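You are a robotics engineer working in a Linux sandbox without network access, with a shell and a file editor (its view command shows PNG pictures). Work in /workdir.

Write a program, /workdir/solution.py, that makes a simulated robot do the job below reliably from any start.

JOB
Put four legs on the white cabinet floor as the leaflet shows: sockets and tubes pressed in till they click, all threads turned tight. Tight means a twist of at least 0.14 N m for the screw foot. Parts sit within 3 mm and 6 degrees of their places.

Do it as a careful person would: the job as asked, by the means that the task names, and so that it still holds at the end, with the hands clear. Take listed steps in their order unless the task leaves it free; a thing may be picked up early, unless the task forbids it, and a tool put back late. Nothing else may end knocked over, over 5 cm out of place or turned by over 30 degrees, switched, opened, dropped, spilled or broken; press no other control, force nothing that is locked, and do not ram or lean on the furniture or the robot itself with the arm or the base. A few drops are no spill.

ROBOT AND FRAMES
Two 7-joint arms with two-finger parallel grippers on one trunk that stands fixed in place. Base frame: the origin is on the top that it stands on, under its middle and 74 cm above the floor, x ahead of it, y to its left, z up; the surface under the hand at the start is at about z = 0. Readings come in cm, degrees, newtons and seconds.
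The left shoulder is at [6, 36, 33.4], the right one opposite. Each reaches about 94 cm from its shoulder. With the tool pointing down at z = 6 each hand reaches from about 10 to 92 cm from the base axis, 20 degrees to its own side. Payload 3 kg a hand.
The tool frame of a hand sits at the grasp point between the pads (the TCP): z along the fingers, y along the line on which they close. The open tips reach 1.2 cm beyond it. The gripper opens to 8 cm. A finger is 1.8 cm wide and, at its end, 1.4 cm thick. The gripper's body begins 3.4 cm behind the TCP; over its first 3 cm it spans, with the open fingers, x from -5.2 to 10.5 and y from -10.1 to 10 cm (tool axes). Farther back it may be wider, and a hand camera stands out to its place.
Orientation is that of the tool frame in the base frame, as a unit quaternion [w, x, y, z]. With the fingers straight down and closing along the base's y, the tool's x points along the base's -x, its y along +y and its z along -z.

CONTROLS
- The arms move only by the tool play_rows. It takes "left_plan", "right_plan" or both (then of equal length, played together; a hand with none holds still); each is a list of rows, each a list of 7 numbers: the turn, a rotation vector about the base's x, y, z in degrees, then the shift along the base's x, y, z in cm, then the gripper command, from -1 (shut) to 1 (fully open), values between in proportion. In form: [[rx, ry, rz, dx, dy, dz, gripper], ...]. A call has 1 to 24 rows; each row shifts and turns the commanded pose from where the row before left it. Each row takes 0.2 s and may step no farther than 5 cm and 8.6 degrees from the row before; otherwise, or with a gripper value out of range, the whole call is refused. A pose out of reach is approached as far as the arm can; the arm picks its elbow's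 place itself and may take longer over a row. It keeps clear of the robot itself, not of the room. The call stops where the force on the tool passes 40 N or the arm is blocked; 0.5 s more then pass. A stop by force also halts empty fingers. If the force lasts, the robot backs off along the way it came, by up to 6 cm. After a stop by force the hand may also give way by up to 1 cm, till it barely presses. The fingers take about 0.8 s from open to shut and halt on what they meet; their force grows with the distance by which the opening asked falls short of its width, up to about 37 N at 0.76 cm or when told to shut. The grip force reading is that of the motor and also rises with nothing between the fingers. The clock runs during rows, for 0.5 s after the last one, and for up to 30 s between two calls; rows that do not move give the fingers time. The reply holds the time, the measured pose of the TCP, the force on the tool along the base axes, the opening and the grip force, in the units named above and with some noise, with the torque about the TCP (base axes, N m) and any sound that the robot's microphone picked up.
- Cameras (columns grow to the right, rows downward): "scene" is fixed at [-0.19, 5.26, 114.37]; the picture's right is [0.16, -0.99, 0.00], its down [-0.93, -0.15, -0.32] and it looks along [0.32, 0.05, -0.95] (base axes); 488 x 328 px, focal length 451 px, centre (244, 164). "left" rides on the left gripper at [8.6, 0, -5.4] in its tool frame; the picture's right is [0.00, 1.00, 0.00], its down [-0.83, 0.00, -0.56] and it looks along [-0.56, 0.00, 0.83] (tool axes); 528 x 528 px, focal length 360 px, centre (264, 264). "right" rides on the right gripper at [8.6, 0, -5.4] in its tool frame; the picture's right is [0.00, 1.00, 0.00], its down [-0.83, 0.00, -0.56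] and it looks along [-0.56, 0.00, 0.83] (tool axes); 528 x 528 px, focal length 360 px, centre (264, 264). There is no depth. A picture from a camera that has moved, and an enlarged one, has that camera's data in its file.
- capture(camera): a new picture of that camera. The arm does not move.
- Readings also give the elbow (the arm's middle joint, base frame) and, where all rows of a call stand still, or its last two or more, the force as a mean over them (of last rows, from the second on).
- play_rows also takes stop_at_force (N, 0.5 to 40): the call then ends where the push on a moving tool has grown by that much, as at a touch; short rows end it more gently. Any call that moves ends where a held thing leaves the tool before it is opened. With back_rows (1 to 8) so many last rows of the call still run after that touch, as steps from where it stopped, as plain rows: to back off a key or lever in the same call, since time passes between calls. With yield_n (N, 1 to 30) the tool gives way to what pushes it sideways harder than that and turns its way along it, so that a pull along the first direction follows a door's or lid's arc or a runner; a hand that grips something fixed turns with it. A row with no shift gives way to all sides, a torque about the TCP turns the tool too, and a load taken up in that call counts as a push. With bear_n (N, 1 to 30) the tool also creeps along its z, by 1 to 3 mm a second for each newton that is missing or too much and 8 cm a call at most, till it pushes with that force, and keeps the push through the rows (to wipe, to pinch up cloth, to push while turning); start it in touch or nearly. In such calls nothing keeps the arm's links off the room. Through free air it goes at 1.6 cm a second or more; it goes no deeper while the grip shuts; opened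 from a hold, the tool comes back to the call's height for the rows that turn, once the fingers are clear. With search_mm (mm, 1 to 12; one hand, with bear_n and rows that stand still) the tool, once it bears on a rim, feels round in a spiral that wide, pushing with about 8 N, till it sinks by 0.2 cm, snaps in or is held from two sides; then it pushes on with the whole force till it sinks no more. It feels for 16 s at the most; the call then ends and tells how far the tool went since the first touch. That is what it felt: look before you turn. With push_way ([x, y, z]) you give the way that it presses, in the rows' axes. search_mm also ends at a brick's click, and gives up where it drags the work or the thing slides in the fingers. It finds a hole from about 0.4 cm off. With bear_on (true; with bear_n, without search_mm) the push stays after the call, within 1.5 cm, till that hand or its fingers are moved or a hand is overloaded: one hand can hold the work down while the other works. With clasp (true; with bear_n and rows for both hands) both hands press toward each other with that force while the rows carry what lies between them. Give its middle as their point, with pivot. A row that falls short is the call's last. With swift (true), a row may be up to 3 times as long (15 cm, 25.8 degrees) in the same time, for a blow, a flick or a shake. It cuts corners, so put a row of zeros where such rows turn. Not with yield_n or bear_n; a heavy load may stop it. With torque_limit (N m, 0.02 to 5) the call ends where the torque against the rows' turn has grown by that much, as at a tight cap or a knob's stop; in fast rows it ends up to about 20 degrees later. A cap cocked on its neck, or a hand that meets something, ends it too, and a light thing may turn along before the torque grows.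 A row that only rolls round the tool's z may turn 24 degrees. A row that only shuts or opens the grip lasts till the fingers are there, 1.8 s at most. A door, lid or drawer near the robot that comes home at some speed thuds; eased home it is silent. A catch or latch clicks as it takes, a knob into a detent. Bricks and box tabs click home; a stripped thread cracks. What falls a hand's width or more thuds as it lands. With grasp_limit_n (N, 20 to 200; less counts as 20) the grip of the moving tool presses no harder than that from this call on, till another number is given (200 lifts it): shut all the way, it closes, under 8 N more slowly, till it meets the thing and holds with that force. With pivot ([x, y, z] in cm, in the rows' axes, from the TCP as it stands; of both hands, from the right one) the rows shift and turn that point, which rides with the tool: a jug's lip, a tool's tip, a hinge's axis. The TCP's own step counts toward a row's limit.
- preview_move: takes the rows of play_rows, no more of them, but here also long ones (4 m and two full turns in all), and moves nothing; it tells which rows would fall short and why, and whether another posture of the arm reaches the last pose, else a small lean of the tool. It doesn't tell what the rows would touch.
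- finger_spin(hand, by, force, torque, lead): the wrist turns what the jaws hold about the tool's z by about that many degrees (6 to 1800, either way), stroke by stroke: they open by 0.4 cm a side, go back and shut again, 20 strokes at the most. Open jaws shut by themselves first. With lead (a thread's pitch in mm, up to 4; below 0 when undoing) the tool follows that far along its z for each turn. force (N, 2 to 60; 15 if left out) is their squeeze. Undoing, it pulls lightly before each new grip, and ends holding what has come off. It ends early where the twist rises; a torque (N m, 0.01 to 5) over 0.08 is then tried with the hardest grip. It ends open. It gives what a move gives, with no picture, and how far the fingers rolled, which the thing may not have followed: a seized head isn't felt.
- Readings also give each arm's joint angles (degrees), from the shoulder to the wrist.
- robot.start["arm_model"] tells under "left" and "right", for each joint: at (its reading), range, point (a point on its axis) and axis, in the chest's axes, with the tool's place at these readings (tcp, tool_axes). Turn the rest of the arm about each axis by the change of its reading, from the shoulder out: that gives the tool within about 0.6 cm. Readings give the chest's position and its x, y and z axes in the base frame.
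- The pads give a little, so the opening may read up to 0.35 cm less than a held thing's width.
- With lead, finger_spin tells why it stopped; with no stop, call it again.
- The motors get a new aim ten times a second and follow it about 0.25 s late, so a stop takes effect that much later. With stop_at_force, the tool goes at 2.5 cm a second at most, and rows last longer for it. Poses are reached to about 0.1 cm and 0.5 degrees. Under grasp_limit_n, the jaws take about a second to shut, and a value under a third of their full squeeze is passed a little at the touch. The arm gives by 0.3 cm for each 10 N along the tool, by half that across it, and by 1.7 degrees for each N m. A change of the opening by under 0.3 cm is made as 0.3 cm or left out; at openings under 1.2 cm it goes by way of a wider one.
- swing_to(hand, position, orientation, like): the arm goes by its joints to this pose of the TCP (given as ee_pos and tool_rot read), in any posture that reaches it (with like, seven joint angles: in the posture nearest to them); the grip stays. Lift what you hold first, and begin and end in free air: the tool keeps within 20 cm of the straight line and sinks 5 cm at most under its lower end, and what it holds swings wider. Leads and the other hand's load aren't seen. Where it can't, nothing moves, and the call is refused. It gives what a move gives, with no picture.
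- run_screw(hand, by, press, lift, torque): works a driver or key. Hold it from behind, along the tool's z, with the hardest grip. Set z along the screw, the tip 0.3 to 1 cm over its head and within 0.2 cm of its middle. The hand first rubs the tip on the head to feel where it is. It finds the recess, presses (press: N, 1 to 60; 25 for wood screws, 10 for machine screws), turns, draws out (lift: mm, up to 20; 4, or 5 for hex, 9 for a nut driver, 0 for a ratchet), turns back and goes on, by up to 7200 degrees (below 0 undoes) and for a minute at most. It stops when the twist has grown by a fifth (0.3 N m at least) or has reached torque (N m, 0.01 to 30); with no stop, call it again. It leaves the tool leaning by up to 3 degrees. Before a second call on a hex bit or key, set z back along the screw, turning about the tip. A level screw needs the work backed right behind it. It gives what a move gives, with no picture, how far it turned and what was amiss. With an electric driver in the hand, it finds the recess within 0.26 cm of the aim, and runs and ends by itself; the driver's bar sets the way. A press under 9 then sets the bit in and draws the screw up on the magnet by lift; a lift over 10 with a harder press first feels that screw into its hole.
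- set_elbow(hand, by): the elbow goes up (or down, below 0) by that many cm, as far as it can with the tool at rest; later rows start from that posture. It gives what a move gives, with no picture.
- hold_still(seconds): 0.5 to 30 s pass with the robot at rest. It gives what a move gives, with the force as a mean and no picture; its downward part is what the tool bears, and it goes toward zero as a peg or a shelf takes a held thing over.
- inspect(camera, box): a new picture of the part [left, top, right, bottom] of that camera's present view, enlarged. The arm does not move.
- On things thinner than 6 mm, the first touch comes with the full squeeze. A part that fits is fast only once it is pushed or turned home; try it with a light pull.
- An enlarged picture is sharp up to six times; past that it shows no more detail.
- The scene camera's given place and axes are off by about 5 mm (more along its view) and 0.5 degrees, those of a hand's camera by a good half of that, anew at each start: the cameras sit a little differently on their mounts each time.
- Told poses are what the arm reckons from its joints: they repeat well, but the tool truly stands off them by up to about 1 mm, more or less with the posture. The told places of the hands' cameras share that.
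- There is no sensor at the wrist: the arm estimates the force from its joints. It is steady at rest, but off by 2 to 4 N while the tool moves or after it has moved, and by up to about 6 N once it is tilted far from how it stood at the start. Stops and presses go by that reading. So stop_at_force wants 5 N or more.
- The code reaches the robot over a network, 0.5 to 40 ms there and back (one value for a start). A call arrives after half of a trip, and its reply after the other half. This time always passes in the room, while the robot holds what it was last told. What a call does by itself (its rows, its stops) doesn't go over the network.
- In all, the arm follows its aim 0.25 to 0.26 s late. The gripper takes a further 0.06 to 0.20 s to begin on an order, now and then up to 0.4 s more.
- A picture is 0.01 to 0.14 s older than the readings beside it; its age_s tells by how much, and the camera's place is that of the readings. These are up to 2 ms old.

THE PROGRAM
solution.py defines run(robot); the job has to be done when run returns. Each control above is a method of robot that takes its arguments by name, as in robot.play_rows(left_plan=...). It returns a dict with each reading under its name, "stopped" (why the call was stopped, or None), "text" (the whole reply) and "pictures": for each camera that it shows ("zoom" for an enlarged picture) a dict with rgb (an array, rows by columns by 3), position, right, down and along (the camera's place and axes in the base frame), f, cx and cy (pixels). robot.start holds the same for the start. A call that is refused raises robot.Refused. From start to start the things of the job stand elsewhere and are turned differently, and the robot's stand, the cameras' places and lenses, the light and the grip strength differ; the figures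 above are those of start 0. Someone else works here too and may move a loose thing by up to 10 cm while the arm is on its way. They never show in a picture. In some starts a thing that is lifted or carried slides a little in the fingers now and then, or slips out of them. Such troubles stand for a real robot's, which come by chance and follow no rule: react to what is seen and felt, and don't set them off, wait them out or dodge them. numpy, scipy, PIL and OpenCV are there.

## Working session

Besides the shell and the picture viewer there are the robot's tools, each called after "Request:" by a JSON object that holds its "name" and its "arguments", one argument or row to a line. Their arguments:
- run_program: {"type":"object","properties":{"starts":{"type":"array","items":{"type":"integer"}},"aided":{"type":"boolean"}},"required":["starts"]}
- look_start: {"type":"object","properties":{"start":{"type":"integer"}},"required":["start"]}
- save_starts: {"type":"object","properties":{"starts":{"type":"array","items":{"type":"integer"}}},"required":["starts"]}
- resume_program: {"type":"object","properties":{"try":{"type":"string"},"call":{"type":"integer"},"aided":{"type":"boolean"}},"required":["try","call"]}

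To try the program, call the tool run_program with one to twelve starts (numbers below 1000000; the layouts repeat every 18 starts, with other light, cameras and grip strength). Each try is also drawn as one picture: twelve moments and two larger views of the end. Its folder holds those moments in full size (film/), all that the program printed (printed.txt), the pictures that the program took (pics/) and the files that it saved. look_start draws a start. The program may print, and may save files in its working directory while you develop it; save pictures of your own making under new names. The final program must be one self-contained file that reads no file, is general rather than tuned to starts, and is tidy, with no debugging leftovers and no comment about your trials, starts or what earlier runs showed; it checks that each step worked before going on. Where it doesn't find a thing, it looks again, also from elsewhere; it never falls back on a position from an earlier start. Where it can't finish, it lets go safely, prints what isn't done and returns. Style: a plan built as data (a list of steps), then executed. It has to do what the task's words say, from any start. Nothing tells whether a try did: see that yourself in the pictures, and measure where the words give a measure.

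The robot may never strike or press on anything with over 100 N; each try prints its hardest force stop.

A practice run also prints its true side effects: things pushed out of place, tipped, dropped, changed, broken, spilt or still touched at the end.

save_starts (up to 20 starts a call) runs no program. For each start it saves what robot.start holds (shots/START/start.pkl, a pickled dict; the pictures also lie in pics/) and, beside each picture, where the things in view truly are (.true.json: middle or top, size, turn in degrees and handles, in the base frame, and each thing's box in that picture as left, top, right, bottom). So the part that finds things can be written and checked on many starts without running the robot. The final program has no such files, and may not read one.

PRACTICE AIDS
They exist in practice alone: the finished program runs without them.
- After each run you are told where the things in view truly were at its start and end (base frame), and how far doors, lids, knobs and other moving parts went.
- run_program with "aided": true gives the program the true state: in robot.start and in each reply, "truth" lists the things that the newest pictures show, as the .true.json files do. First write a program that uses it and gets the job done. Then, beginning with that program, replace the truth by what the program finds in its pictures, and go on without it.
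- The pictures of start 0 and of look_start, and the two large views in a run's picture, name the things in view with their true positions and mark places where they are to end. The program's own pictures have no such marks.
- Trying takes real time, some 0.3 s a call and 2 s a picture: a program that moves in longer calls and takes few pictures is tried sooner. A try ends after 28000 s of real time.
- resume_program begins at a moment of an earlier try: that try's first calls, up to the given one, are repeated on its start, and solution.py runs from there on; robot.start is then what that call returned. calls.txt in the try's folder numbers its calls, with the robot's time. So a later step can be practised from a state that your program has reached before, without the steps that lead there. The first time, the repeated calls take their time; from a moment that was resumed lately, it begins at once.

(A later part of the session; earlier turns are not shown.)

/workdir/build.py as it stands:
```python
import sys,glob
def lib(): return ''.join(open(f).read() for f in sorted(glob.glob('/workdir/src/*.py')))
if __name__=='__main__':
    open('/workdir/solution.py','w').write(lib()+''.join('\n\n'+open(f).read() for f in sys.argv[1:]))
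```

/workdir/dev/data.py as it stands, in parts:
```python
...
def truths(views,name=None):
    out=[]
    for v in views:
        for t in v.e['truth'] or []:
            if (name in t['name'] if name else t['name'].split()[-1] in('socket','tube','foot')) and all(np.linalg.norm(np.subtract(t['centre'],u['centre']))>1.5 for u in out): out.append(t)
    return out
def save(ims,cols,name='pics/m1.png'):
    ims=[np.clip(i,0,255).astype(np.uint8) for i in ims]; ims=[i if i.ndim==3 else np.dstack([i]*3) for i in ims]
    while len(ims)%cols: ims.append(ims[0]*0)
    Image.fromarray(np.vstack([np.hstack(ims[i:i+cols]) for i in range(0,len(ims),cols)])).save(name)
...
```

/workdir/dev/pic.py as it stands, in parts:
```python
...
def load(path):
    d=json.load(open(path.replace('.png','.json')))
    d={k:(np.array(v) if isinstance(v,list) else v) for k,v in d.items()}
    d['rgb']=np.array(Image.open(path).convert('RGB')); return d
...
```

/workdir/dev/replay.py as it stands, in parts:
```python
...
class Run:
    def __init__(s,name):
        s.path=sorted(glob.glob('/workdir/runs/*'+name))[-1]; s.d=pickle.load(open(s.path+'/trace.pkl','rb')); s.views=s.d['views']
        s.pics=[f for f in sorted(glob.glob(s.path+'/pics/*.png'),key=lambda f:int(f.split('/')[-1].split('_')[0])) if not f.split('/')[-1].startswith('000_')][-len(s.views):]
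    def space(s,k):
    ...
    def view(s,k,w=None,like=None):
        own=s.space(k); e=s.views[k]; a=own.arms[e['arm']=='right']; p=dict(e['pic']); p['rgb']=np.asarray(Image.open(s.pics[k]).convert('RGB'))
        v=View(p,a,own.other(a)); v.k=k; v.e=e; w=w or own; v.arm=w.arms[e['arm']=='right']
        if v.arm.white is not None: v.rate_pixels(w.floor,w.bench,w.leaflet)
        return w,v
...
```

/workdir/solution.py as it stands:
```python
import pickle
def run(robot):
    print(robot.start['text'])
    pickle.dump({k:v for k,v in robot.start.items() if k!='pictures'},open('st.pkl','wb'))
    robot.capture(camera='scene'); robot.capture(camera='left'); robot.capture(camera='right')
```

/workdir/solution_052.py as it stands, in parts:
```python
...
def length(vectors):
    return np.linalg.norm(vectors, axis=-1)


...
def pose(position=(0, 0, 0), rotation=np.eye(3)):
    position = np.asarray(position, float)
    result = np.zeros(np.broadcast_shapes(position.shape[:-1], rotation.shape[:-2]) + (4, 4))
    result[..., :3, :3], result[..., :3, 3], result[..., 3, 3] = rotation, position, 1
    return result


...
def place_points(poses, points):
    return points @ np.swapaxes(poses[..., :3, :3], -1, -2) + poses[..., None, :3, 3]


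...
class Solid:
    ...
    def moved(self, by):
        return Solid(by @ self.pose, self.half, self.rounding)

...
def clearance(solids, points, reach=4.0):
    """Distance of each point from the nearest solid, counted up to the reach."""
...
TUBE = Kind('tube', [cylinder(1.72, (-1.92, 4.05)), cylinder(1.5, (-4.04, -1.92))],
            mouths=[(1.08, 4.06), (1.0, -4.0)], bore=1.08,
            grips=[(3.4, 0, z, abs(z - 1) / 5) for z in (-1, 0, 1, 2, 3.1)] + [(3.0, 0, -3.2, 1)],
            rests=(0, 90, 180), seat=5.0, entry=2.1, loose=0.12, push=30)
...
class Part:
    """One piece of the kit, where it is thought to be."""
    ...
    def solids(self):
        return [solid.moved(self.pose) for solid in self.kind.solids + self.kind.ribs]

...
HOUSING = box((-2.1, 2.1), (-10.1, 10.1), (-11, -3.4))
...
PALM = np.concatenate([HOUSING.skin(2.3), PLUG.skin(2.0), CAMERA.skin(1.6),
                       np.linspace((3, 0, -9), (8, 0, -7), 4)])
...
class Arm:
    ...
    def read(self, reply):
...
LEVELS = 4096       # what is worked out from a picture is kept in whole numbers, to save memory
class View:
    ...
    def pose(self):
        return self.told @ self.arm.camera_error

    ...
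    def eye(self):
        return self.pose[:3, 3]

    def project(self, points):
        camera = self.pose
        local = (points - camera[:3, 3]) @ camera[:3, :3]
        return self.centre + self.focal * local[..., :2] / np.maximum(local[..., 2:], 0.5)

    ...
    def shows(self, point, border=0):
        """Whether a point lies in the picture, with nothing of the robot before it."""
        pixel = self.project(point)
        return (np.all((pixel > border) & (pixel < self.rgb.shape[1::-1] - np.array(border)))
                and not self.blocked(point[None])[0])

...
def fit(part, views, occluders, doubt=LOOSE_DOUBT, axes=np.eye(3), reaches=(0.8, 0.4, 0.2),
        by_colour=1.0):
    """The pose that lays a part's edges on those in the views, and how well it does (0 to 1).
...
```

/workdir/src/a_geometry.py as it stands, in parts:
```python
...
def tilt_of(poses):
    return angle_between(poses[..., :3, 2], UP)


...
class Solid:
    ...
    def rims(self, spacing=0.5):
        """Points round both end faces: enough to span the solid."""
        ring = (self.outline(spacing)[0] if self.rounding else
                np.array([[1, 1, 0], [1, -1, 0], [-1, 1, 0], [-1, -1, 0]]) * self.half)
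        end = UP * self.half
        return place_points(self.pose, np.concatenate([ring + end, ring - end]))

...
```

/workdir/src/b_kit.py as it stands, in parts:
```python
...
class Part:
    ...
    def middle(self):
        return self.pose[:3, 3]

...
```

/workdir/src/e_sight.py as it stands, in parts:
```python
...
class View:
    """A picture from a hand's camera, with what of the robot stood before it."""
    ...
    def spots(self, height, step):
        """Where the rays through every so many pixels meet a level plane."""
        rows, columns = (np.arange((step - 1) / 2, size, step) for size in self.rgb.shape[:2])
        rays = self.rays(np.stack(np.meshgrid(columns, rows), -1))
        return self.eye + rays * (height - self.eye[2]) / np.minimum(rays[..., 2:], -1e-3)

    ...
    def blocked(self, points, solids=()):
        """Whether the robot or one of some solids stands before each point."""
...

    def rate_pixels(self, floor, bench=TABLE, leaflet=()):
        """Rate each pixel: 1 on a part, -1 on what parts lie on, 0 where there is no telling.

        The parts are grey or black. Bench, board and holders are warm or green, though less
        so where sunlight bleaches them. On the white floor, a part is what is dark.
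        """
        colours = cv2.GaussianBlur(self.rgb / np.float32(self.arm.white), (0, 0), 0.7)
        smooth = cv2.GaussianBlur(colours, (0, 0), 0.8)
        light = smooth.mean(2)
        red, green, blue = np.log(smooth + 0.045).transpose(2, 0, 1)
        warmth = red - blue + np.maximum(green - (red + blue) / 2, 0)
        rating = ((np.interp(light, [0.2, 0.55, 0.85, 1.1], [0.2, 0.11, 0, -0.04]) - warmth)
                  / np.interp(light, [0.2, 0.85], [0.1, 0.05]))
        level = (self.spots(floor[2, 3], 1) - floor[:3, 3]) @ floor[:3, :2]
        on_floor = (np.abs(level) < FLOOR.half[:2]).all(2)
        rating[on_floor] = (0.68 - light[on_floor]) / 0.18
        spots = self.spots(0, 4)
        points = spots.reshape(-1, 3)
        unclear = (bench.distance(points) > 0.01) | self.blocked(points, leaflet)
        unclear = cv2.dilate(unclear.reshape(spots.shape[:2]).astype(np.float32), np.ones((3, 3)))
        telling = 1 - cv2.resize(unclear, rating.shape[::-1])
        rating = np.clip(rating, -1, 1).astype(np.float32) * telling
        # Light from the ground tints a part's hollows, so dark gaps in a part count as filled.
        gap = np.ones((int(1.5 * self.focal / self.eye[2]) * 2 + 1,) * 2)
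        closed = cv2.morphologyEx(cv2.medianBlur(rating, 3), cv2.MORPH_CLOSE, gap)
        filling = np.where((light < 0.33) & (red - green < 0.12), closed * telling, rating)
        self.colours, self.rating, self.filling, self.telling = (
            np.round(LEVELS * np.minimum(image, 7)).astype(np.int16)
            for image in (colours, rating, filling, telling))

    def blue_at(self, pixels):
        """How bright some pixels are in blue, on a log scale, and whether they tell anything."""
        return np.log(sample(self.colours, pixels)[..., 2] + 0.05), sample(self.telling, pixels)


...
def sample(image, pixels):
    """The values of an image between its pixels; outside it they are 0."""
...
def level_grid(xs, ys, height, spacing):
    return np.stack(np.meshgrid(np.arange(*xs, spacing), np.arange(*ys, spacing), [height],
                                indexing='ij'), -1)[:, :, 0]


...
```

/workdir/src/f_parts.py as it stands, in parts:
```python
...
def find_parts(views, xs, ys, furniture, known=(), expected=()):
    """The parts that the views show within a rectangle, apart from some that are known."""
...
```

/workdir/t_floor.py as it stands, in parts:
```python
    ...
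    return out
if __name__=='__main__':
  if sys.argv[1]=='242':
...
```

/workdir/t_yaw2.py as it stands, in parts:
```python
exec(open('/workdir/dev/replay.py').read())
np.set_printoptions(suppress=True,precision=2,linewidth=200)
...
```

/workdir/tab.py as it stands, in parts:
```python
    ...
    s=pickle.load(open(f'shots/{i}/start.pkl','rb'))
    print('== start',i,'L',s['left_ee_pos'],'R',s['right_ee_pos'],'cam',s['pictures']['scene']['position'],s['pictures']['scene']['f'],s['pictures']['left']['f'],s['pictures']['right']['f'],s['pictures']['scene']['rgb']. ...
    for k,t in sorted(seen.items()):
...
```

```bash
cd /workdir && cp solution_052.py solution.py && cat > t_sun.py <<'E'
exec(open('dev/replay.py').read())
st=pickle.load(open('runs/054_start274/st.pkl','rb'))
w_,x,y,z=st['left_tool_rot']; tool=pose(st['left_ee_pos'],Rotation.from_quat([x,y,z,w_]).as_matrix())
tube=Part(TUBE,pose((33.9,-10.2,5.6)))
print('hand to tube',clearance(tube.solids(),place_points(tool,PALM)).min(), 'housing', min(clearance([HOUSING.moved(tool)],place_points(tube.pose,TUBE.points))))
r=Run('053_start274'); n=next(k for k,v in enumerate(r.views) if v['state']['parts']); w=r.space(n)
ims=[]
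for k in range(1,23):
    v=r.view(k,w)[1]
    if not v.shows(tube.middle): continue
    c=v.project(tube.middle); s=v.focal/length(v.eye-tube.middle); z=200/(14*s)
    M=np.array([[z,0,100-z*c[0]],[0,z,100-z*c[1]]])
    a=cv2.warpAffine(v.rgb,M,(200,200),flags=cv2.INTER_CUBIC)
    f=lambda im:np.repeat(cv2.warpAffine(np.clip(im/LEVELS*127+128,0,255).astype(np.uint8),M,(200,200))[...,None],3,2)
    cv2.putText(a,'v%d'%k,(4,16),0,0.6,(255,0,0),2)
    ims.append(np.vstack([a,f(v.rating),f(v.filling)]))
    print(k,v.eye.round(),fit(tube,[v],w.furniture,reaches=(0.4,0.2))[1],fit(tube,[v],w.furniture,reaches=(0.4,0.2),by_colour=0)[1])
while len(ims)%7: ims.append(0*ims[0])
Image.fromarray(np.vstack([np.hstack(ims[i:i+7]) for i in range(0,len(ims),7)])).save('pics/sun1.png')
E
OMP_NUM_THREADS=1 python t_sun.py; ls runs/054_start274/pics
```

```text
hand to tube 0.32830851103219016 housing 3.214631914815637
10 [52.  2. 50.] 0.6059644120410029 0.8122562964116555
11 [ 50. -16.  50.] 0.2984641472700507 0.7187132195267668
12 [ 56. -26.  50.] 0.00046863008472786886 0.45443034094604096
13 [ 34. -14.  45.] 0.3150988007036784 0.8136845617944733
14 [ 24. -16.  50.] 0.22000975009849522 0.830171128327003
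15 [24.  2. 50.] 0.6214196360314687 0.7855891945737865
19 [28. -9. 23.] 0.4348409245714618 0.8601222283321793
20 [ 45. -23.  26.] 0.3561057231622456 0.9099148195690495
326_scene.json
326_scene.png
327_left.json
327_left.png
328_right.json
328_right.png
```

View /workdir/pics/sun1.png

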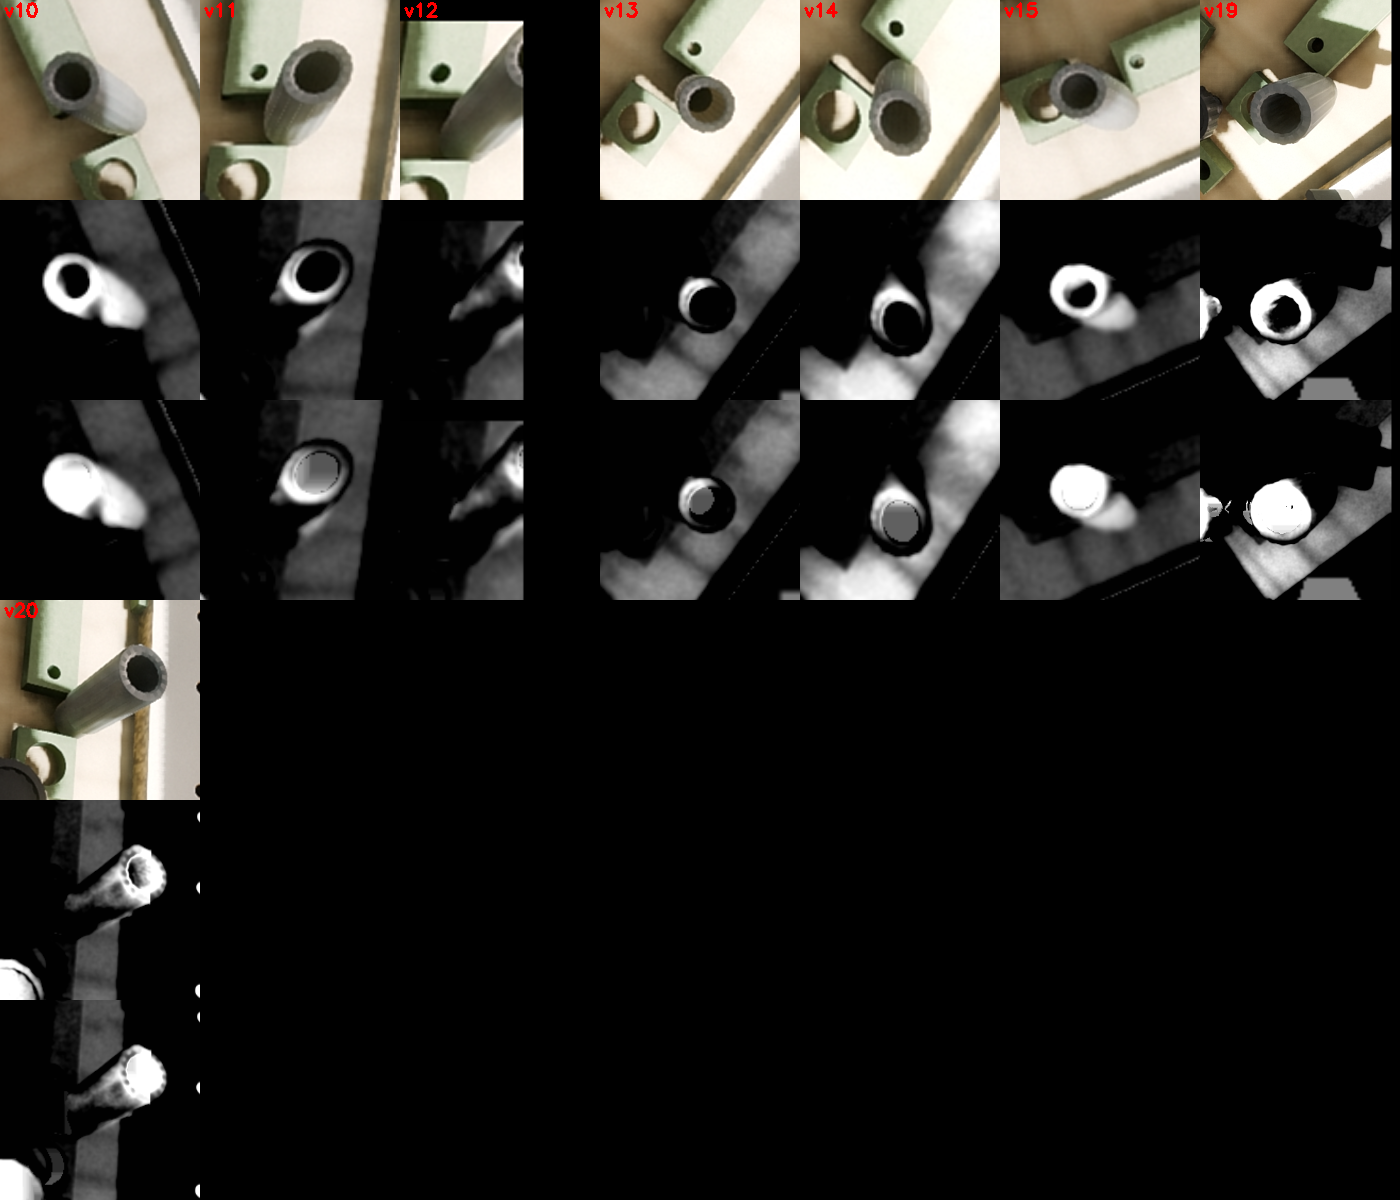

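```bash
cd /workdir && cat > t_sun2.py <<'E'
exec(open('dev/replay.py').read())
import matplotlib; matplotlib.use('Agg')
E
python -c "import matplotlib" ; cat > t_sun2.py <<'E'
exec(open('dev/replay.py').read())
tube=Part(TUBE,pose((33.9,-10.2,5.6)))
r=Run('053_start274'); n=next(k for k,v in enumerate(r.views) if v['state']['parts']); w=r.space(n)
ims=[]
for k in (10,11,13,14,15,19,20):
    v=r.view(k,w)[1]
    colours = cv2.GaussianBlur(v.rgb / np.float32(v.arm.white), (0, 0), 0.7); smooth = cv2.GaussianBlur(colours, (0, 0), 0.8)
    light = smooth.mean(2); red, green, blue = np.log(smooth + 0.045).transpose(2, 0, 1)
    warmth = red - blue + np.maximum(green - (red + blue) / 2, 0)
    m=np.zeros(light.shape,np.uint8)
    for s in tube.solids(): cv2.fillConvexPoly(m,cv2.convexHull(v.project(s.rims()).round().astype(np.int32)),1)
    inner=cv2.erode(m,np.ones((5,5)))>0; s=v.focal/length(v.eye-tube.middle); K=int(14*s)|1
    near=(cv2.dilate(m,np.ones((K,K)))>0)&~(cv2.dilate(m,np.ones((5,5)))>0)
    im=np.full((340,340,3),255,np.uint8)
    for mask,c in((near,(120,160,255)),(inner,(255,0,0))):
        x=np.clip(light[mask]*200,0,339).astype(int); y=np.clip(300-warmth[mask]*300,0,339).astype(int); im[y,x]=c
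    for t in (0,.2,.4,.6,.8): cv2.line(im,(0,int(300-t*300)),(340,int(300-t*300)),(200,200,200))
    for t in (.5,1,1.5): cv2.line(im,(int(t*200),0),(int(t*200),340),(200,200,200))
    cv2.polylines(im,[np.int32([(l*200,300-t*300) for l,t in zip([0,0.2, 0.55, 0.85, 1.1,1.7], [0.2,0.2, 0.11, 0, -0.04,-0.04])])],False,(0,0,0))
    cv2.putText(im,'v%d'%k,(280,16),0,0.6,(0,0,0),2); ims.append(im)
    print(k,v.arm.white,np.percentile(light[near],[10,50,90]).round(2))
while len(ims)%4: ims.append(0*ims[0])
Image.fromarray(np.vstack([np.hstack(ims[i:i+4]) for i in range(0,len(ims),4)])).save('pics/sun2.png')
E
OMP_NUM_THREADS=1 python t_sun2.py; ls runs/*/trace.pkl | cut -d/ -f2 | tr '\n' ' '; cat dev/data.py | head -50
```

```text
10 [176. 169. 159.] [0.37 0.92 1.33]
11 [176. 169. 159.] [0.38 1.1  1.43]
13 [176. 169. 159.] [0.43 1.11 1.48]
14 [176. 169. 159.] [0.4  1.18 1.51]
15 [176. 169. 159.] [0.36 0.93 1.42]
19 [176. 169. 159.] [0.2  0.62 1.49]
20 [176. 169. 159.] [0.26 1.05 1.44]
021_start0 021_start3 021_start4 024_start0 024_start1 024_start2 024_start3 024_start5 024_start6 024_start7 024_start9 027_start10 027_start11 027_start12 027_start13 027_start14 027_start15 027_start16 027_start17 027_start2 027_start4 027_start8 028_start2 029_start13 030_start11 031_start109 031_start110 031_start114 031_start115 031_start117 031_start119 031_start120 031_start121 031_start122 031_start123 031_start125 032_start126 032_start128 032_start129 032_start130 032_start131 032_start134 032_start135 032_start136 032_start137 032_start138 032_start142 038_start149 038_start154 038_start156 038_start158 038_start159 038_start160 038_start161 038_start162 038_start163 038_start164 038_start169 038_start173 039_start154 039_start165 039_start166 039_start168 039_start170 039_start171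 039_start175 039_start176 039_start180 039_start185 039_start187 040_start158 040_start170 040_start181 040_start182 040_start184 040_start186 040_start189 040_start190 040_start191 040_start192 040_start193 040_start195 041_start230 041_start231 041_start232 041_start233 041_start234 041_start235 041_start236 041_start237 041_start238 041_start239 041_start240 041_start241 043_start242 043_start244 043_start245 043_start248 048_start242 049_start242 050_start230 050_start231 050_start233 050_start235 050_start238 050_start240 051_start254 051_start255 051_start256 051_start257 051_start258 051_start259 051_start260 051_start261 051_start262 051_start263 051_start264 051_start265 053_start274 053_start275 import pickle, glob, time, sys
from PIL import Image
class Stub:
    class Refused(Exception): pass
def load(path):
    d=pickle.load(open(path,'rb')); r=Stub(); r.start=d['start']; w=Workspace(r); views=[]
    for e in d['log']:
        for a,q,T,o in zip(w.arms,e['joints'],e['tools'],e['openings']): a.joints,a.tool,a.opening=q,T,o
        a=w.arms[e['arm']=='right']; p=dict(e['picture']); p['rgb']=cv2.imdecode(p['rgb'],1)
        v=View(p,a,w.other(a)); v.e=e; v.tag=e['tag']; views.append(v)
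    return w,views
def truths(views,name=None):
    out=[]
    for v in views:
        for t in v.e['truth'] or []:
            if (name in t['name'] if name else t['name'].split()[-1] in('socket','tube','foot')) and all(np.linalg.norm(np.subtract(t['centre'],u['centre']))>1.5 for u in out): out.append(t)
    return out
def save(ims,cols,name='pics/m1.png'):
    ims=[np.clip(i,0,255).astype(np.uint8) for i in ims]; ims=[i if i.ndim==3 else np.dstack([i]*3) for i in ims]
    while len(ims)%cols: ims.append(ims[0]*0)
    Image.fromarray(np.vstack([np.hstack(ims[i:i+cols]) for i in range(0,len(ims),cols)])).save(name)
DATA=sorted(glob.glob('/workdir/runs/*/data.pkl'))
np.set_printoptions(suppress=True,precision=2,linewidth=170)
def prep(path,close=True):
    w,views=load(path)
    sv=[v for v in views if v.tag!='close']
    fl=find_floor(views[0]); fl,err=calibrate(sv,fl); w.floor=fl
    for arm in w.arms: arm.white=white_of([v for v in sv if v.arm is arm],fl)
    t0=time.time()
    for v in sv: v.rate_pixels(fl)
    t1=time.time(); w.leaflet=find_leaflet(sv,fl); t2=time.time()
    for v in sv: v.rate_pixels(fl,leaflet=w.leaflet)
    w.bench=find_bench(sv,fl)
    for v in (views if close else sv): v.rate_pixels(fl,w.bench,w.leaflet)
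    w.furniture=[s.moved(fl) for s in [FLOOR,BOARD]+HOLDERS+BRACKETS]+w.leaflet; w.screen=screen_at(w.bench.high[1]+5.5)
    w.times=(t1-t0,t2-t1)
    return w,views
def terr(p,ts):
    t=min(ts,key=lambda t:np.linalg.norm(p.middle-t['centre']))
    return t,p.middle-t['centre'],tilt_of(p.pose)-t['tilt']
def draw(v,p,occ=(),size=None,z=3):
    c=v.project(p.middle); h=size or int(6.5*v.focal/np.linalg.norm(v.eye-p.middle)); z=330/(2*h)
    M=np.array([[z,0,165-z*c[0]],[0,z,165-z*c[1]]]); im=cv2.warpAffine(255*np.clip(v.rgb/255,0,1)**0.6,M,(330,330),flags=cv2.INTER_CUBIC)
    o=Outline(p,v,list(occ))
    if len(o.points):
        px=v.project(place_points(p.pose,o.points))*z+M[:,2]
        for q,out in zip(px,o.outer): cv2.circle(im,tuple(np.round(q*8).astype(int)),8,(255,0,0) if out else (0,255,255),-1,shift=3)
    return im
def world(path):
    d=pickle.load(open('dev/worlds.pkl','rb'))[path]; r=Stub(); r.start=d['start']; w=Workspace(r); S=lambda v:Solid(v['pose'],v['half'],v['rounding'])Traceback (most recent call last):
  File "<string>", line 1, in <module>
    import matplotlib
ModuleNotFoundError: No module named 'matplotlib'
```

View /workdir/pics/sun2.png

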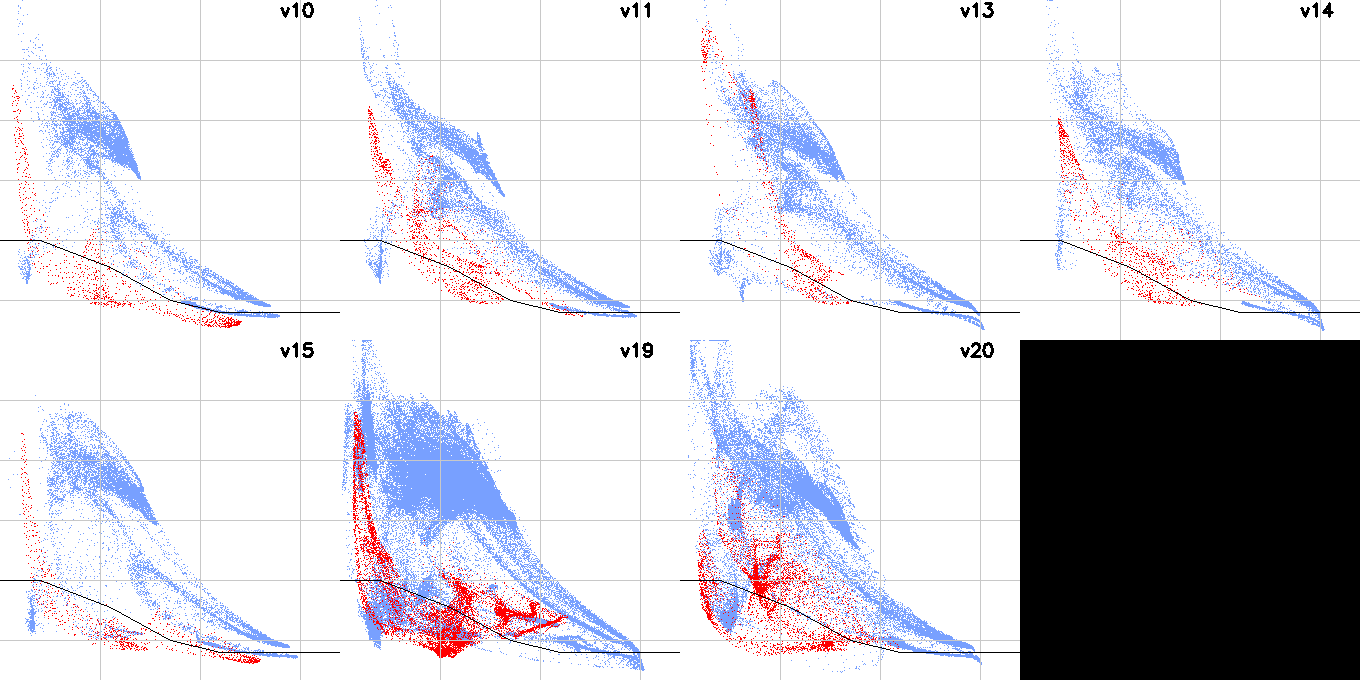

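```bash
cd /workdir && cp -r src src_bak052 && cat > t_glare.py <<'E'
exec(open('dev/replay.py').read())
import os
out={}
for p in sorted(glob.glob('runs/*/trace.pkl')):
    name=p.split('/')[1]
    if int(name[:3])<27 or not glob.glob('runs/'+name+'/pics/*.png'): continue
    try:
        r=Run(name); n=next(k for k,v in enumerate(r.views) if v['state']['parts']); w=r.space(n)
        if n<10 or len(r.pics)<len(r.views): continue
        pts=place_points(w.floor,level_grid((-14,18),(-43,43),-1.8,1).reshape(-1,3)); loc=(pts-w.floor[:3,3])@w.floor[:3,:3]; pts=pts[np.abs(loc[:,1])>18]
        b=t=0
        for k in range(1,min(n,19)):
            v=r.view(k,r.space(0))[1]; c=sample(v.rgb,v.project(pts))/w.arms[v.e['arm']=='right'].white; ok=(c.min(1)>0)&~v.blocked(pts)
            b+=(c[ok].mean(1)>1.15).sum(); t+=ok.sum()
        out[name]=b/t; print(name,n,'%.3f'%(b/t),w.arms[0].white,w.arms[1].white,bool(r.views[1]['truth']),flush=True)
    except Exception as e: print(name,'ERR',repr(e)[:80])
pickle.dump(out,open('glare.pkl','wb'))
E
OMP_NUM_THREADS=1 python t_glare.py | sort -k3 -n -r | head -130
```

```text
053_start274 19 0.107 [173. 165. 153.] [176. 169. 159.] True
051_start258 19 0.088 [166. 165. 162.] [184. 188. 188.] True
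051_start256 19 0.083 [195. 190. 180.] [151. 157. 154.] True
041_start240 19 0.044 [177. 182. 178.] [149. 152. 147.] True
043_start248 19 0.042 [200. 206. 188.] [183. 190. 187.] True
050_start240 19 0.041 [176. 182. 178.] [150. 152. 147.] True
051_start259 19 0.033 [173. 171. 167.] [159. 168. 173.] True
051_start257 19 0.030 [182. 181. 172.] [165. 162. 155.] True
041_start239 19 0.023 [180. 170. 161.] [134. 142. 143.] True
051_start265 19 0.019 [179. 173. 166.] [175.  175.5 173. ] True
043_start245 19 0.015 [184. 181. 171.] [212. 210. 198.] True
041_start234 19 0.005 [215. 214. 207.] [222. 224. 226.] True
050_start230 19 0.003 [147. 151. 150.] [171. 174. 169.] True
051_start255 19 0.002 [169. 170. 165.] [166. 169. 166.] True
050_start238 19 0.002 [184. 186. 183.] [189. 195. 197.] True
041_start231 19 0.002 [185. 189. 192.] [198. 203. 205.] True
041_start230 19 0.002 [148. 152. 151.] [171. 175. 169.] True
051_start264 19 0.001 [187. 188. 185.] [164. 171. 172.] True
051_start262 19 0.001 [214. 211. 201.] [202. 209. 207.] True
050_start231 19 0.001 [185. 188. 191.] [190.  195.  196.5] True
041_start238 19 0.001 [186. 187. 185.] [192.5 198.  201. ] True
041_start232 19 0.001 [187. 190. 188.] [170. 184. 187.] True
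053_start275 19 0.000 [178. 183. 179.] [173. 175. 172.] True
051_start263 19 0.000 [181. 177. 166.] [180. 177. 170.] True
051_start261 19 0.000 [163. 165. 159.] [183. 178. 166.] True
051_start260 19 0.000 [196. 199. 197.] [213. 195. 184.] True
051_start254 19 0.000 [208. 204. 196.] [211. 214. 214.] True
050_start235 19 0.000 [222. 224. 220.] [193. 213. 220.] True
050_start233 19 0.000 [198. 190. 181.] [179. 183. 182.] True
043_start244 19 0.000 [176.  180.5 178. ] [221. 211. 203.] True
043_start242 19 0.000 [168. 193. 208.] [196.5 208.  213. ] True
041_start241 19 0.000 [207. 207. 209.] [212. 221. 227.] True
041_start237 19 0.000 [175. 181. 179.] [173. 178. 178.] True
041_start236 19 0.000 [156. 162. 156.] [171. 169. 161.] True
041_start235 19 0.000 [222. 224. 220.] [189.5 209.  216. ] True
041_start233 19 0.000 [198. 189. 180.] [179. 183. 182.] True
```

```bash
cd /workdir && grep -n "def rate_pixels" -A32 src/*.py | head -5; df -h /workdir | tail -1; cat > t_glare2.py <<'E'
"""t_glare2.py runs|0|1 variants.. : first surveys against the truth"""
import re
exec(open('dev/replay.py').read())
import inspect, textwrap
SRC=build.lib(); i=SRC.index('    def rate_pixels'); j=SRC.index('    def blue_at'); OWN=textwrap.dedent(SRC[i:j])
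def variant(a,b,c,gain,sig):
    s=OWN.replace("    rating = ((np.interp(light, [0.2, 0.55, 0.85, 1.1], [0.2, 0.11, 0, -0.04]) - warmth)",
f"""    lv = (self.spots(floor[2, 3], 1) - floor[:3, 3]) @ floor[:3, :2]
    bleached = (light > 1.1) & (np.abs(lv) < BOARD.high[:2]).all(2) & ~(np.abs(lv) < FLOOR.half[:2]).all(2)
    k = int({sig} * self.focal / self.eye[2]) * 2 + 1
    glare = np.minimum(1, {gain} * cv2.blur(bleached.astype(np.float32), (k, k)))
    warmth = warmth - glare * np.interp(light, [0.2, 0.55, 0.85, 1.2], [{a}, {b}, {c}, 0])
    rating = ((np.interp(light, [0.2, 0.55, 0.85, 1.1], [0.2, 0.11, 0, -0.04]) - warmth)""")
    assert s!=OWN
    return s
def use(var):
    d={}; exec(OWN if var=='own' else variant(*map(float,var.split(','))),globals(),d); View.rate_pixels=d['rate_pixels']
G=pickle.load(open('glare.pkl','rb'))
if __name__=='__main__':
  runs=[n for n in sorted(G,key=G.get,reverse=True) if G[n]>0.01]
  runs=runs[int(sys.argv[1])::2] if sys.argv[1] in '01' else sys.argv[1].split(',')
  for name in runs:
    r=Run(name); n=next(k for k,v in enumerate(r.views) if v['state']['parts']); w=r.space(n); print(name)
    for var in sys.argv[2:]:
        use(var); vs=[r.view(k,w)[1] for k in range(1,n)]; ts=truths(vs)
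        t0=time.time(); xs,ys,_=np.transpose([w.bench.low,w.bench.high]); ps=find_parts(vs,xs,ys,w.furniture)
        ok=lambda p,t:p.kind.name in t['name'] and np.linalg.norm(p.middle-t['centre'])<1.2 and abs(tilt_of(p.pose)-t['tilt'])<20
        miss=[(t['name'][-4:],t['centre'],t['tilt']) for t in ts if not any(ok(p,t) for p in ps)]
        false=[(p.kind.name,p.middle.round(1).tolist(),round(tilt_of(p.pose)),round(float(p.quality),2)) for p in ps if not any(ok(p,t) for t in ts)]
        print('   %-24s %d %.0fs q %s %s %s'%(var,len(ps),time.time()-t0,np.sort([p.quality for p in ps if any(ok(p,t) for t in ts)])[:5],miss and 'MISS %s'%miss or '',false and 'FALSE %s'%false or ''),flush=True)
E
export OMP_NUM_THREADS=1 OPENBLAS_NUM_THREADS=1; V="own 0.1,0.14,0.12,4,3 0.15,0.2,0.15,4,3"; python t_glare2.py 0 $V > a.txt 2>&1 & python t_glare2.py 1 $V > b.txt 2>&1; wait; cat a.txt b.txt
```

```text
src/e_sight.py:63:    def rate_pixels(self, floor, bench=TABLE, leaflet=()):
src/e_sight.py-64-        """Rate each pixel: 1 on a part, -1 on what parts lie on, 0 where there is no telling.
src/e_sight.py-65-
src/e_sight.py-66-        The parts are grey or black. Bench, board and holders are warm or green, though less
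src/e_sight.py-67-        so where sunlight bleaches them. On the white floor, a part is what is dark.
/dev/vda        252G  5.8G   76G   8% /
053_start274
   own                      11 11s q [0.37 0.51 0.6  0.66 0.7 ] MISS [('tube', [33.9, -10.2, 5.6], 0)] 
   0.1,0.14,0.12,4,3        12 9s q [0.44 0.51 0.52 0.6  0.66]  
   0.15,0.2,0.15,4,3        12 9s q [0.51 0.56 0.6  0.66 0.7 ]  
051_start256
   own                      12 9s q [0.63 0.68 0.68 0.7  0.77]  
   0.1,0.14,0.12,4,3        12 9s q [0.63 0.68 0.73 0.77 0.78]  
   0.15,0.2,0.15,4,3        12 9s q [0.63 0.68 0.74 0.77 0.78]  
043_start248
   own                      12 9s q [0.52 0.54 0.57 0.66 0.72]  
   0.1,0.14,0.12,4,3        12 9s q [0.52 0.54 0.57 0.67 0.71]  
   0.15,0.2,0.15,4,3        12 9s q [0.52 0.54 0.57 0.67 0.71]  
051_start259
   own                      12 7s q [0.47 0.57 0.7  0.71 0.71]  
   0.1,0.14,0.12,4,3        12 8s q [0.47 0.57 0.71 0.71 0.71]  
   0.15,0.2,0.15,4,3        12 8s q [0.47 0.57 0.71 0.71 0.71]  
041_start239
   own                      12 7s q [0.65 0.67 0.67 0.72 0.74]  
   0.1,0.14,0.12,4,3        12 8s q [0.65 0.67 0.72 0.73 0.75]  
   0.15,0.2,0.15,4,3        12 8s q [0.65 0.67 0.72 0.73 0.75]  
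043_start245
   own                      12 7s q [0.41 0.57 0.58 0.61 0.62]  
   0.1,0.14,0.12,4,3        12 7s q [0.41 0.57 0.58 0.61 0.62]  
   0.15,0.2,0.15,4,3        12 8s q [0.41 0.57 0.58 0.61 0.62]  
051_start258
   own                      12 10s q [0.58 0.59 0.67 0.67 0.71]  
   0.1,0.14,0.12,4,3        12 9s q [0.5  0.58 0.67 0.68 0.7 ]  
   0.15,0.2,0.15,4,3        12 8s q [0.46 0.58 0.67 0.67 0.68]  
041_start240
   own                      12 9s q [0.67 0.67 0.76 0.8  0.8 ]  
   0.1,0.14,0.12,4,3        12 9s q [0.67 0.67 0.76 0.79 0.8 ]  
   0.15,0.2,0.15,4,3        12 9s q [0.67 0.67 0.76 0.78 0.79]  
050_start240
   own                      12 9s q [0.64 0.7  0.77 0.81 0.83]  
   0.1,0.14,0.12,4,3        12 9s q [0.64 0.7  0.77 0.79 0.83]  
   0.15,0.2,0.15,4,3        12 9s q [0.64 0.7  0.77 0.78 0.81]  
051_start257
   own                      12 7s q [0.54 0.62 0.63 0.64 0.68] MISS [('foot', [42.8, 25.6, 3.8], 0)] FALSE [('foot', [43.6, 26.3, 4.8], 44, 0.31)]
   0.1,0.14,0.12,4,3        12 8s q [0.54 0.62 0.63 0.65 0.68] MISS [('foot', [42.8, 25.6, 3.8], 0)] FALSE [('foot', [43.6, 26.3, 4.8], 44, 0.31)]
   0.15,0.2,0.15,4,3        12 8s q [0.54 0.62 0.63 0.66 0.68] MISS [('foot', [42.8, 25.6, 3.8], 0)] FALSE [('foot', [43.6, 26.3, 4.8], 44, 0.31)]
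051_start265
   own                      12 8s q [0.44 0.53 0.54 0.58 0.59]  
   0.1,0.14,0.12,4,3        12 9s q [0.45 0.53 0.55 0.58 0.59]  
   0.15,0.2,0.15,4,3        12 9s q [0.46 0.53 0.55 0.58 0.59]  
```

Request:
{"name": "save_starts", "arguments": {
  "starts": [300,301,302,303,304,305,306,307,308,309,310,311,312,313,314,315,316,317,318,319]
}}

```text
shots/300: start.pkl, pics/000_scene.true.json, pics/000_right.true.json, pics/000_left.true.json
shots/301: start.pkl, pics/000_scene.true.json, pics/000_right.true.json, pics/000_left.true.json
shots/302: start.pkl, pics/000_scene.true.json, pics/000_right.true.json, pics/000_left.true.json
shots/303: start.pkl, pics/000_scene.true.json, pics/000_right.true.json, pics/000_left.true.json
shots/304: start.pkl, pics/000_scene.true.json, pics/000_right.true.json, pics/000_left.true.json
shots/305: start.pkl, pics/000_scene.true.json, pics/000_right.true.json, pics/000_left.true.json
shots/306: start.pkl, pics/000_scene.true.json, pics/000_right.true.json, pics/000_left.true.json
shots/307: start.pkl, pics/000_scene.true.json, pics/000_right.true.json, pics/000_left.true.json
shots/308: start.pkl, pics/000_scene.true.json, pics/000_right.true.json, pics/000_left.true.json
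shots/309: start.pkl, pics/000_scene.true.json, pics/000_right.true.json, pics/000_left.true.json
shots/310: start.pkl, pics/000_scene.true.json, pics/000_right.true.json, pics/000_left.true.json
shots/311: start.pkl, pics/000_scene.true.json, pics/000_right.true.json, pics/000_left.true.json
shots/312: start.pkl, pics/000_scene.true.json, pics/000_right.true.json, pics/000_left.true.json
shots/313: start.pkl, pics/000_scene.true.json, pics/000_right.true.json, pics/000_left.true.json
shots/314: start.pkl, pics/000_scene.true.json, pics/000_right.true.json, pics/000_left.true.json
shots/315: start.pkl, pics/000_scene.true.json, pics/000_right.true.json, pics/000_left.true.json
shots/316: start.pkl, pics/000_scene.true.json, pics/000_right.true.json, pics/000_left.true.json
shots/317: start.pkl, pics/000_scene.true.json, pics/000_right.true.json, pics/000_left.true.json
shots/318: start.pkl, pics/000_scene.true.json, pics/000_right.true.json, pics/000_left.true.json
shots/319: start.pkl, pics/000_scene.true.json, pics/000_right.true.json, pics/000_left.true.json
```

Request:
{"name": "save_starts", "arguments": {
  "starts": [320,321,322,323,324,325,326,327,328,329,330,331,332,333,334,335,336,337,338,339]
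}}

```text
shots/320: start.pkl, pics/000_scene.true.json, pics/000_right.true.json, pics/000_left.true.json
shots/321: start.pkl, pics/000_scene.true.json, pics/000_right.true.json, pics/000_left.true.json
shots/322: start.pkl, pics/000_scene.true.json, pics/000_right.true.json, pics/000_left.true.json
shots/323: start.pkl, pics/000_scene.true.json, pics/000_right.true.json, pics/000_left.true.json
shots/324: start.pkl, pics/000_scene.true.json, pics/000_right.true.json, pics/000_left.true.json
shots/325: start.pkl, pics/000_scene.true.json, pics/000_right.true.json, pics/000_left.true.json
shots/326: start.pkl, pics/000_scene.true.json, pics/000_right.true.json, pics/000_left.true.json
shots/327: start.pkl, pics/000_scene.true.json, pics/000_right.true.json, pics/000_left.true.json
shots/328: start.pkl, pics/000_scene.true.json, pics/000_right.true.json, pics/000_left.true.json
shots/329: start.pkl, pics/000_scene.true.json, pics/000_right.true.json, pics/000_left.true.json
shots/330: start.pkl, pics/000_scene.true.json, pics/000_right.true.json, pics/000_left.true.json
shots/331: start.pkl, pics/000_scene.true.json, pics/000_right.true.json, pics/000_left.true.json
shots/332: start.pkl, pics/000_scene.true.json, pics/000_right.true.json, pics/000_left.true.json
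shots/333: start.pkl, pics/000_scene.true.json, pics/000_right.true.json, pics/000_left.true.json
shots/334: start.pkl, pics/000_scene.true.json, pics/000_right.true.json, pics/000_left.true.json
shots/335: start.pkl, pics/000_scene.true.json, pics/000_right.true.json, pics/000_left.true.json
shots/336: start.pkl, pics/000_scene.true.json, pics/000_right.true.json, pics/000_left.true.json
shots/337: start.pkl, pics/000_scene.true.json, pics/000_right.true.json, pics/000_left.true.json
shots/338: start.pkl, pics/000_scene.true.json, pics/000_right.true.json, pics/000_left.true.json
shots/339: start.pkl, pics/000_scene.true.json, pics/000_right.true.json, pics/000_left.true.json
```

Request:
{"name": "save_starts", "arguments": {
  "starts": [340,341,342,343,344,345,346,347,348,349,350,351,352,353,354,355,356,357,358,359]
}}

```text
shots/340: start.pkl, pics/000_scene.true.json, pics/000_right.true.json, pics/000_left.true.json
shots/341: start.pkl, pics/000_scene.true.json, pics/000_right.true.json, pics/000_left.true.json
shots/342: start.pkl, pics/000_scene.true.json, pics/000_right.true.json, pics/000_left.true.json
shots/343: start.pkl, pics/000_scene.true.json, pics/000_right.true.json, pics/000_left.true.json
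shots/344: start.pkl, pics/000_scene.true.json, pics/000_right.true.json, pics/000_left.true.json
shots/345: start.pkl, pics/000_scene.true.json, pics/000_right.true.json, pics/000_left.true.json
shots/346: start.pkl, pics/000_scene.true.json, pics/000_right.true.json, pics/000_left.true.json
shots/347: start.pkl, pics/000_scene.true.json, pics/000_right.true.json, pics/000_left.true.json
shots/348: start.pkl, pics/000_scene.true.json, pics/000_right.true.json, pics/000_left.true.json
shots/349: start.pkl, pics/000_scene.true.json, pics/000_right.true.json, pics/000_left.true.json
shots/350: start.pkl, pics/000_scene.true.json, pics/000_right.true.json, pics/000_left.true.json
shots/351: start.pkl, pics/000_scene.true.json, pics/000_right.true.json, pics/000_left.true.json
shots/352: start.pkl, pics/000_scene.true.json, pics/000_right.true.json, pics/000_left.true.json
shots/353: start.pkl, pics/000_scene.true.json, pics/000_right.true.json, pics/000_left.true.json
shots/354: start.pkl, pics/000_scene.true.json, pics/000_right.true.json, pics/000_left.true.json
shots/355: start.pkl, pics/000_scene.true.json, pics/000_right.true.json, pics/000_left.true.json
shots/356: start.pkl, pics/000_scene.true.json, pics/000_right.true.json, pics/000_left.true.json
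shots/357: start.pkl, pics/000_scene.true.json, pics/000_right.true.json, pics/000_left.true.json
shots/358: start.pkl, pics/000_scene.true.json, pics/000_right.true.json, pics/000_left.true.json
shots/359: start.pkl, pics/000_scene.true.json, pics/000_right.true.json, pics/000_left.true.json
```

Request:
{"name": "save_starts", "arguments": {
  "starts": [360,361,362,363,364,365,366,367,368,369,370,371,372,373,374,375,376,377,378,379]
}}

```text
shots/360: start.pkl, pics/000_scene.true.json, pics/000_right.true.json, pics/000_left.true.json
shots/361: start.pkl, pics/000_scene.true.json, pics/000_right.true.json, pics/000_left.true.json
shots/362: start.pkl, pics/000_scene.true.json, pics/000_right.true.json, pics/000_left.true.json
shots/363: start.pkl, pics/000_scene.true.json, pics/000_right.true.json, pics/000_left.true.json
shots/364: start.pkl, pics/000_scene.true.json, pics/000_right.true.json, pics/000_left.true.json
shots/365: start.pkl, pics/000_scene.true.json, pics/000_right.true.json, pics/000_left.true.json
shots/366: start.pkl, pics/000_scene.true.json, pics/000_right.true.json, pics/000_left.true.json
shots/367: start.pkl, pics/000_scene.true.json, pics/000_right.true.json, pics/000_left.true.json
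shots/368: start.pkl, pics/000_scene.true.json, pics/000_right.true.json, pics/000_left.true.json
shots/369: start.pkl, pics/000_scene.true.json, pics/000_right.true.json, pics/000_left.true.json
shots/370: start.pkl, pics/000_scene.true.json, pics/000_right.true.json, pics/000_left.true.json
shots/371: start.pkl, pics/000_scene.true.json, pics/000_right.true.json, pics/000_left.true.json
shots/372: start.pkl, pics/000_scene.true.json, pics/000_right.true.json, pics/000_left.true.json
shots/373: start.pkl, pics/000_scene.true.json, pics/000_right.true.json, pics/000_left.true.json
shots/374: start.pkl, pics/000_scene.true.json, pics/000_right.true.json, pics/000_left.true.json
shots/375: start.pkl, pics/000_scene.true.json, pics/000_right.true.json, pics/000_left.true.json
shots/376: start.pkl, pics/000_scene.true.json, pics/000_right.true.json, pics/000_left.true.json
shots/377: start.pkl, pics/000_scene.true.json, pics/000_right.true.json, pics/000_left.true.json
shots/378: start.pkl, pics/000_scene.true.json, pics/000_right.true.json, pics/000_left.true.json
shots/379: start.pkl, pics/000_scene.true.json, pics/000_right.true.json, pics/000_left.true.json
```

Request:
{"name": "save_starts", "arguments": {
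  "starts": [380,381,382,383,384,385,386,387,388,389,390,391,392,393,394,395,396,397,398,399]
}}

```text
shots/380: start.pkl, pics/000_scene.true.json, pics/000_right.true.json, pics/000_left.true.json
shots/381: start.pkl, pics/000_scene.true.json, pics/000_right.true.json, pics/000_left.true.json
shots/382: start.pkl, pics/000_scene.true.json, pics/000_right.true.json, pics/000_left.true.json
shots/383: start.pkl, pics/000_scene.true.json, pics/000_right.true.json, pics/000_left.true.json
shots/384: start.pkl, pics/000_scene.true.json, pics/000_right.true.json, pics/000_left.true.json
shots/385: start.pkl, pics/000_scene.true.json, pics/000_right.true.json, pics/000_left.true.json
shots/386: start.pkl, pics/000_scene.true.json, pics/000_right.true.json, pics/000_left.true.json
shots/387: start.pkl, pics/000_scene.true.json, pics/000_right.true.json, pics/000_left.true.json
shots/388: start.pkl, pics/000_scene.true.json, pics/000_right.true.json, pics/000_left.true.json
shots/389: start.pkl, pics/000_scene.true.json, pics/000_right.true.json, pics/000_left.true.json
shots/390: start.pkl, pics/000_scene.true.json, pics/000_right.true.json, pics/000_left.true.json
shots/391: start.pkl, pics/000_scene.true.json, pics/000_right.true.json, pics/000_left.true.json
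shots/392: start.pkl, pics/000_scene.true.json, pics/000_right.true.json, pics/000_left.true.json
shots/393: start.pkl, pics/000_scene.true.json, pics/000_right.true.json, pics/000_left.true.json
shots/394: start.pkl, pics/000_scene.true.json, pics/000_right.true.json, pics/000_left.true.json
shots/395: start.pkl, pics/000_scene.true.json, pics/000_right.true.json, pics/000_left.true.json
shots/396: start.pkl, pics/000_scene.true.json, pics/000_right.true.json, pics/000_left.true.json
shots/397: start.pkl, pics/000_scene.true.json, pics/000_right.true.json, pics/000_left.true.json
shots/398: start.pkl, pics/000_scene.true.json, pics/000_right.true.json, pics/000_left.true.json
shots/399: start.pkl, pics/000_scene.true.json, pics/000_right.true.json, pics/000_left.true.json
```

```bash
cd /workdir && cat > t_scenes.py <<'E'
import cv2,json,numpy as np,sys
ims=[]
for s in range(int(sys.argv[1]),int(sys.argv[2])):
    im=cv2.imread(f'shots/{s}/pics/000_scene.png'); t=json.load(open(f'shots/{s}/pics/000_scene.true.json'))
    t=t if isinstance(t,list) else t.get('things') or list(t.values())[0]
    B=np.array([[v for k,v in x.items() if 'box' in k][0] for x in t if x['name'].split()[-1] in('socket','tube','foot','board')])
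    l,tp,r,b=max(0,B[:,0].min()-8),max(0,B[:,1].min()-8),B[:,2].max()+8,B[:,3].max()+8
    c=cv2.resize(im[int(tp):int(b),int(l):int(r)],(250,130),interpolation=cv2.INTER_CUBIC); cv2.putText(c,str(s),(2,14),0,0.5,(0,255,255),2); ims.append(c)
while len(ims)%7: ims.append(0*ims[0])
cv2.imwrite(sys.argv[3],np.vstack([np.hstack(ims[i:i+7]) for i in range(0,len(ims),7)]))
E
python t_scenes.py 300 349 pics/sc1.png; python t_scenes.py 349 400 pics/sc2.png
```

```text
Traceback (most recent call last):
  File "/workdir/t_scenes.py", line 6, in <module>
    B=np.array([[v for k,v in x.items() if 'box' in k][0] for x in t if x['name'].split()[-1] in('socket','tube','foot','board')])
                ~~~~~~~~~~~~~~~~~~~~~~~~~~~~~~~~~~~~~~^^^
IndexError: list index out of range
Traceback (most recent call last):
  File "/workdir/t_scenes.py", line 6, in <module>
    B=np.array([[v for k,v in x.items() if 'box' in k][0] for x in t if x['name'].split()[-1] in('socket','tube','foot','board')])
                ~~~~~~~~~~~~~~~~~~~~~~~~~~~~~~~~~~~~~~^^^
IndexError: list index out of range
```

View /workdir/pics/sc1.png

```text
The path /workdir/pics/sc1.png does not exist. Please provide a valid path.
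```

View /workdir/pics/sc2.png

```text
The path /workdir/pics/sc2.png does not exist. Please provide a valid path.
```

```bash
cd /workdir && head -c 500 shots/300/pics/000_scene.true.json; echo; sed -i "s/if 'box' in k\]/if isinstance(v,list) and len(v)==4]/" t_scenes.py; python t_scenes.py 300 349 pics/sc1.png; python t_scenes.py 349 400 pics/sc2.png
```

```text
{"time_s": 0.0, "things": [{"name": "leg socket", "centre": [28.0, 36.5, 3.8], "size": [5.2, 8.2, 4.2], "yaw": -90.0, "tilt": 0, "foot_top_z": [1.8, 5.9], "box": [169, 113, 192, 138]}, {"name": "leg socket", "centre": [28.0, 47.0, 3.8], "size": [5.2, 8.2, 4.2], "yaw": -90.0, "tilt": 0, "foot_top_z": [1.8, 5.9], "box": [141, 104, 164, 129]}, {"name": "leg socket", "centre": [28.0, -12.5, 3.8], "size": [5.2, 8.2, 4.2], "yaw": -90.0, "tilt": 0, "foot_top_z": [1.8, 5.9], "box": [309, 156, 330, 183]}Traceback (most recent call last):
  File "/workdir/t_scenes.py", line 6, in <module>
    B=np.array([[v for k,v in x.items() if isinstance(v,list) and len(v)==4][0] for x in t if x['name'].split()[-1] in('socket','tube','foot','board')])
                ~~~~~~~~~~~~~~~~~~~~~~~~~~~~~~~~~~~~~~~~~~~~~~~~~~~~~~~~~~~~^^^
IndexError: list index out of range
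Traceback (most recent call last):
  File "/workdir/t_scenes.py", line 6, in <module>
    B=np.array([[v for k,v in x.items() if isinstance(v,list) and len(v)==4][0] for x in t if x['name'].split()[-1] in('socket','tube','foot','board')])
                ~~~~~~~~~~~~~~~~~~~~~~~~~~~~~~~~~~~~~~~~~~~~~~~~~~~~~~~~~~~~^^^
IndexError: list index out of range
```

View /workdir/pics/sc1.png

```text
The path /workdir/pics/sc1.png does not exist. Please provide a valid path.
```

View /workdir/pics/sc2.png

```text
The path /workdir/pics/sc2.png does not exist. Please provide a valid path.
```

```bash
cd /workdir && sed -i "s/B=np.array.*/B=np.array([x['box'] for x in t if 'box' in x and x['name'].split()[-1] in('socket','tube','foot','board')] or [[0,0,480,320]])/" t_scenes.py; python t_scenes.py 300 349 pics/sc1.png; python t_scenes.py 349 400 pics/sc2.png
```

```text
(no output)
```

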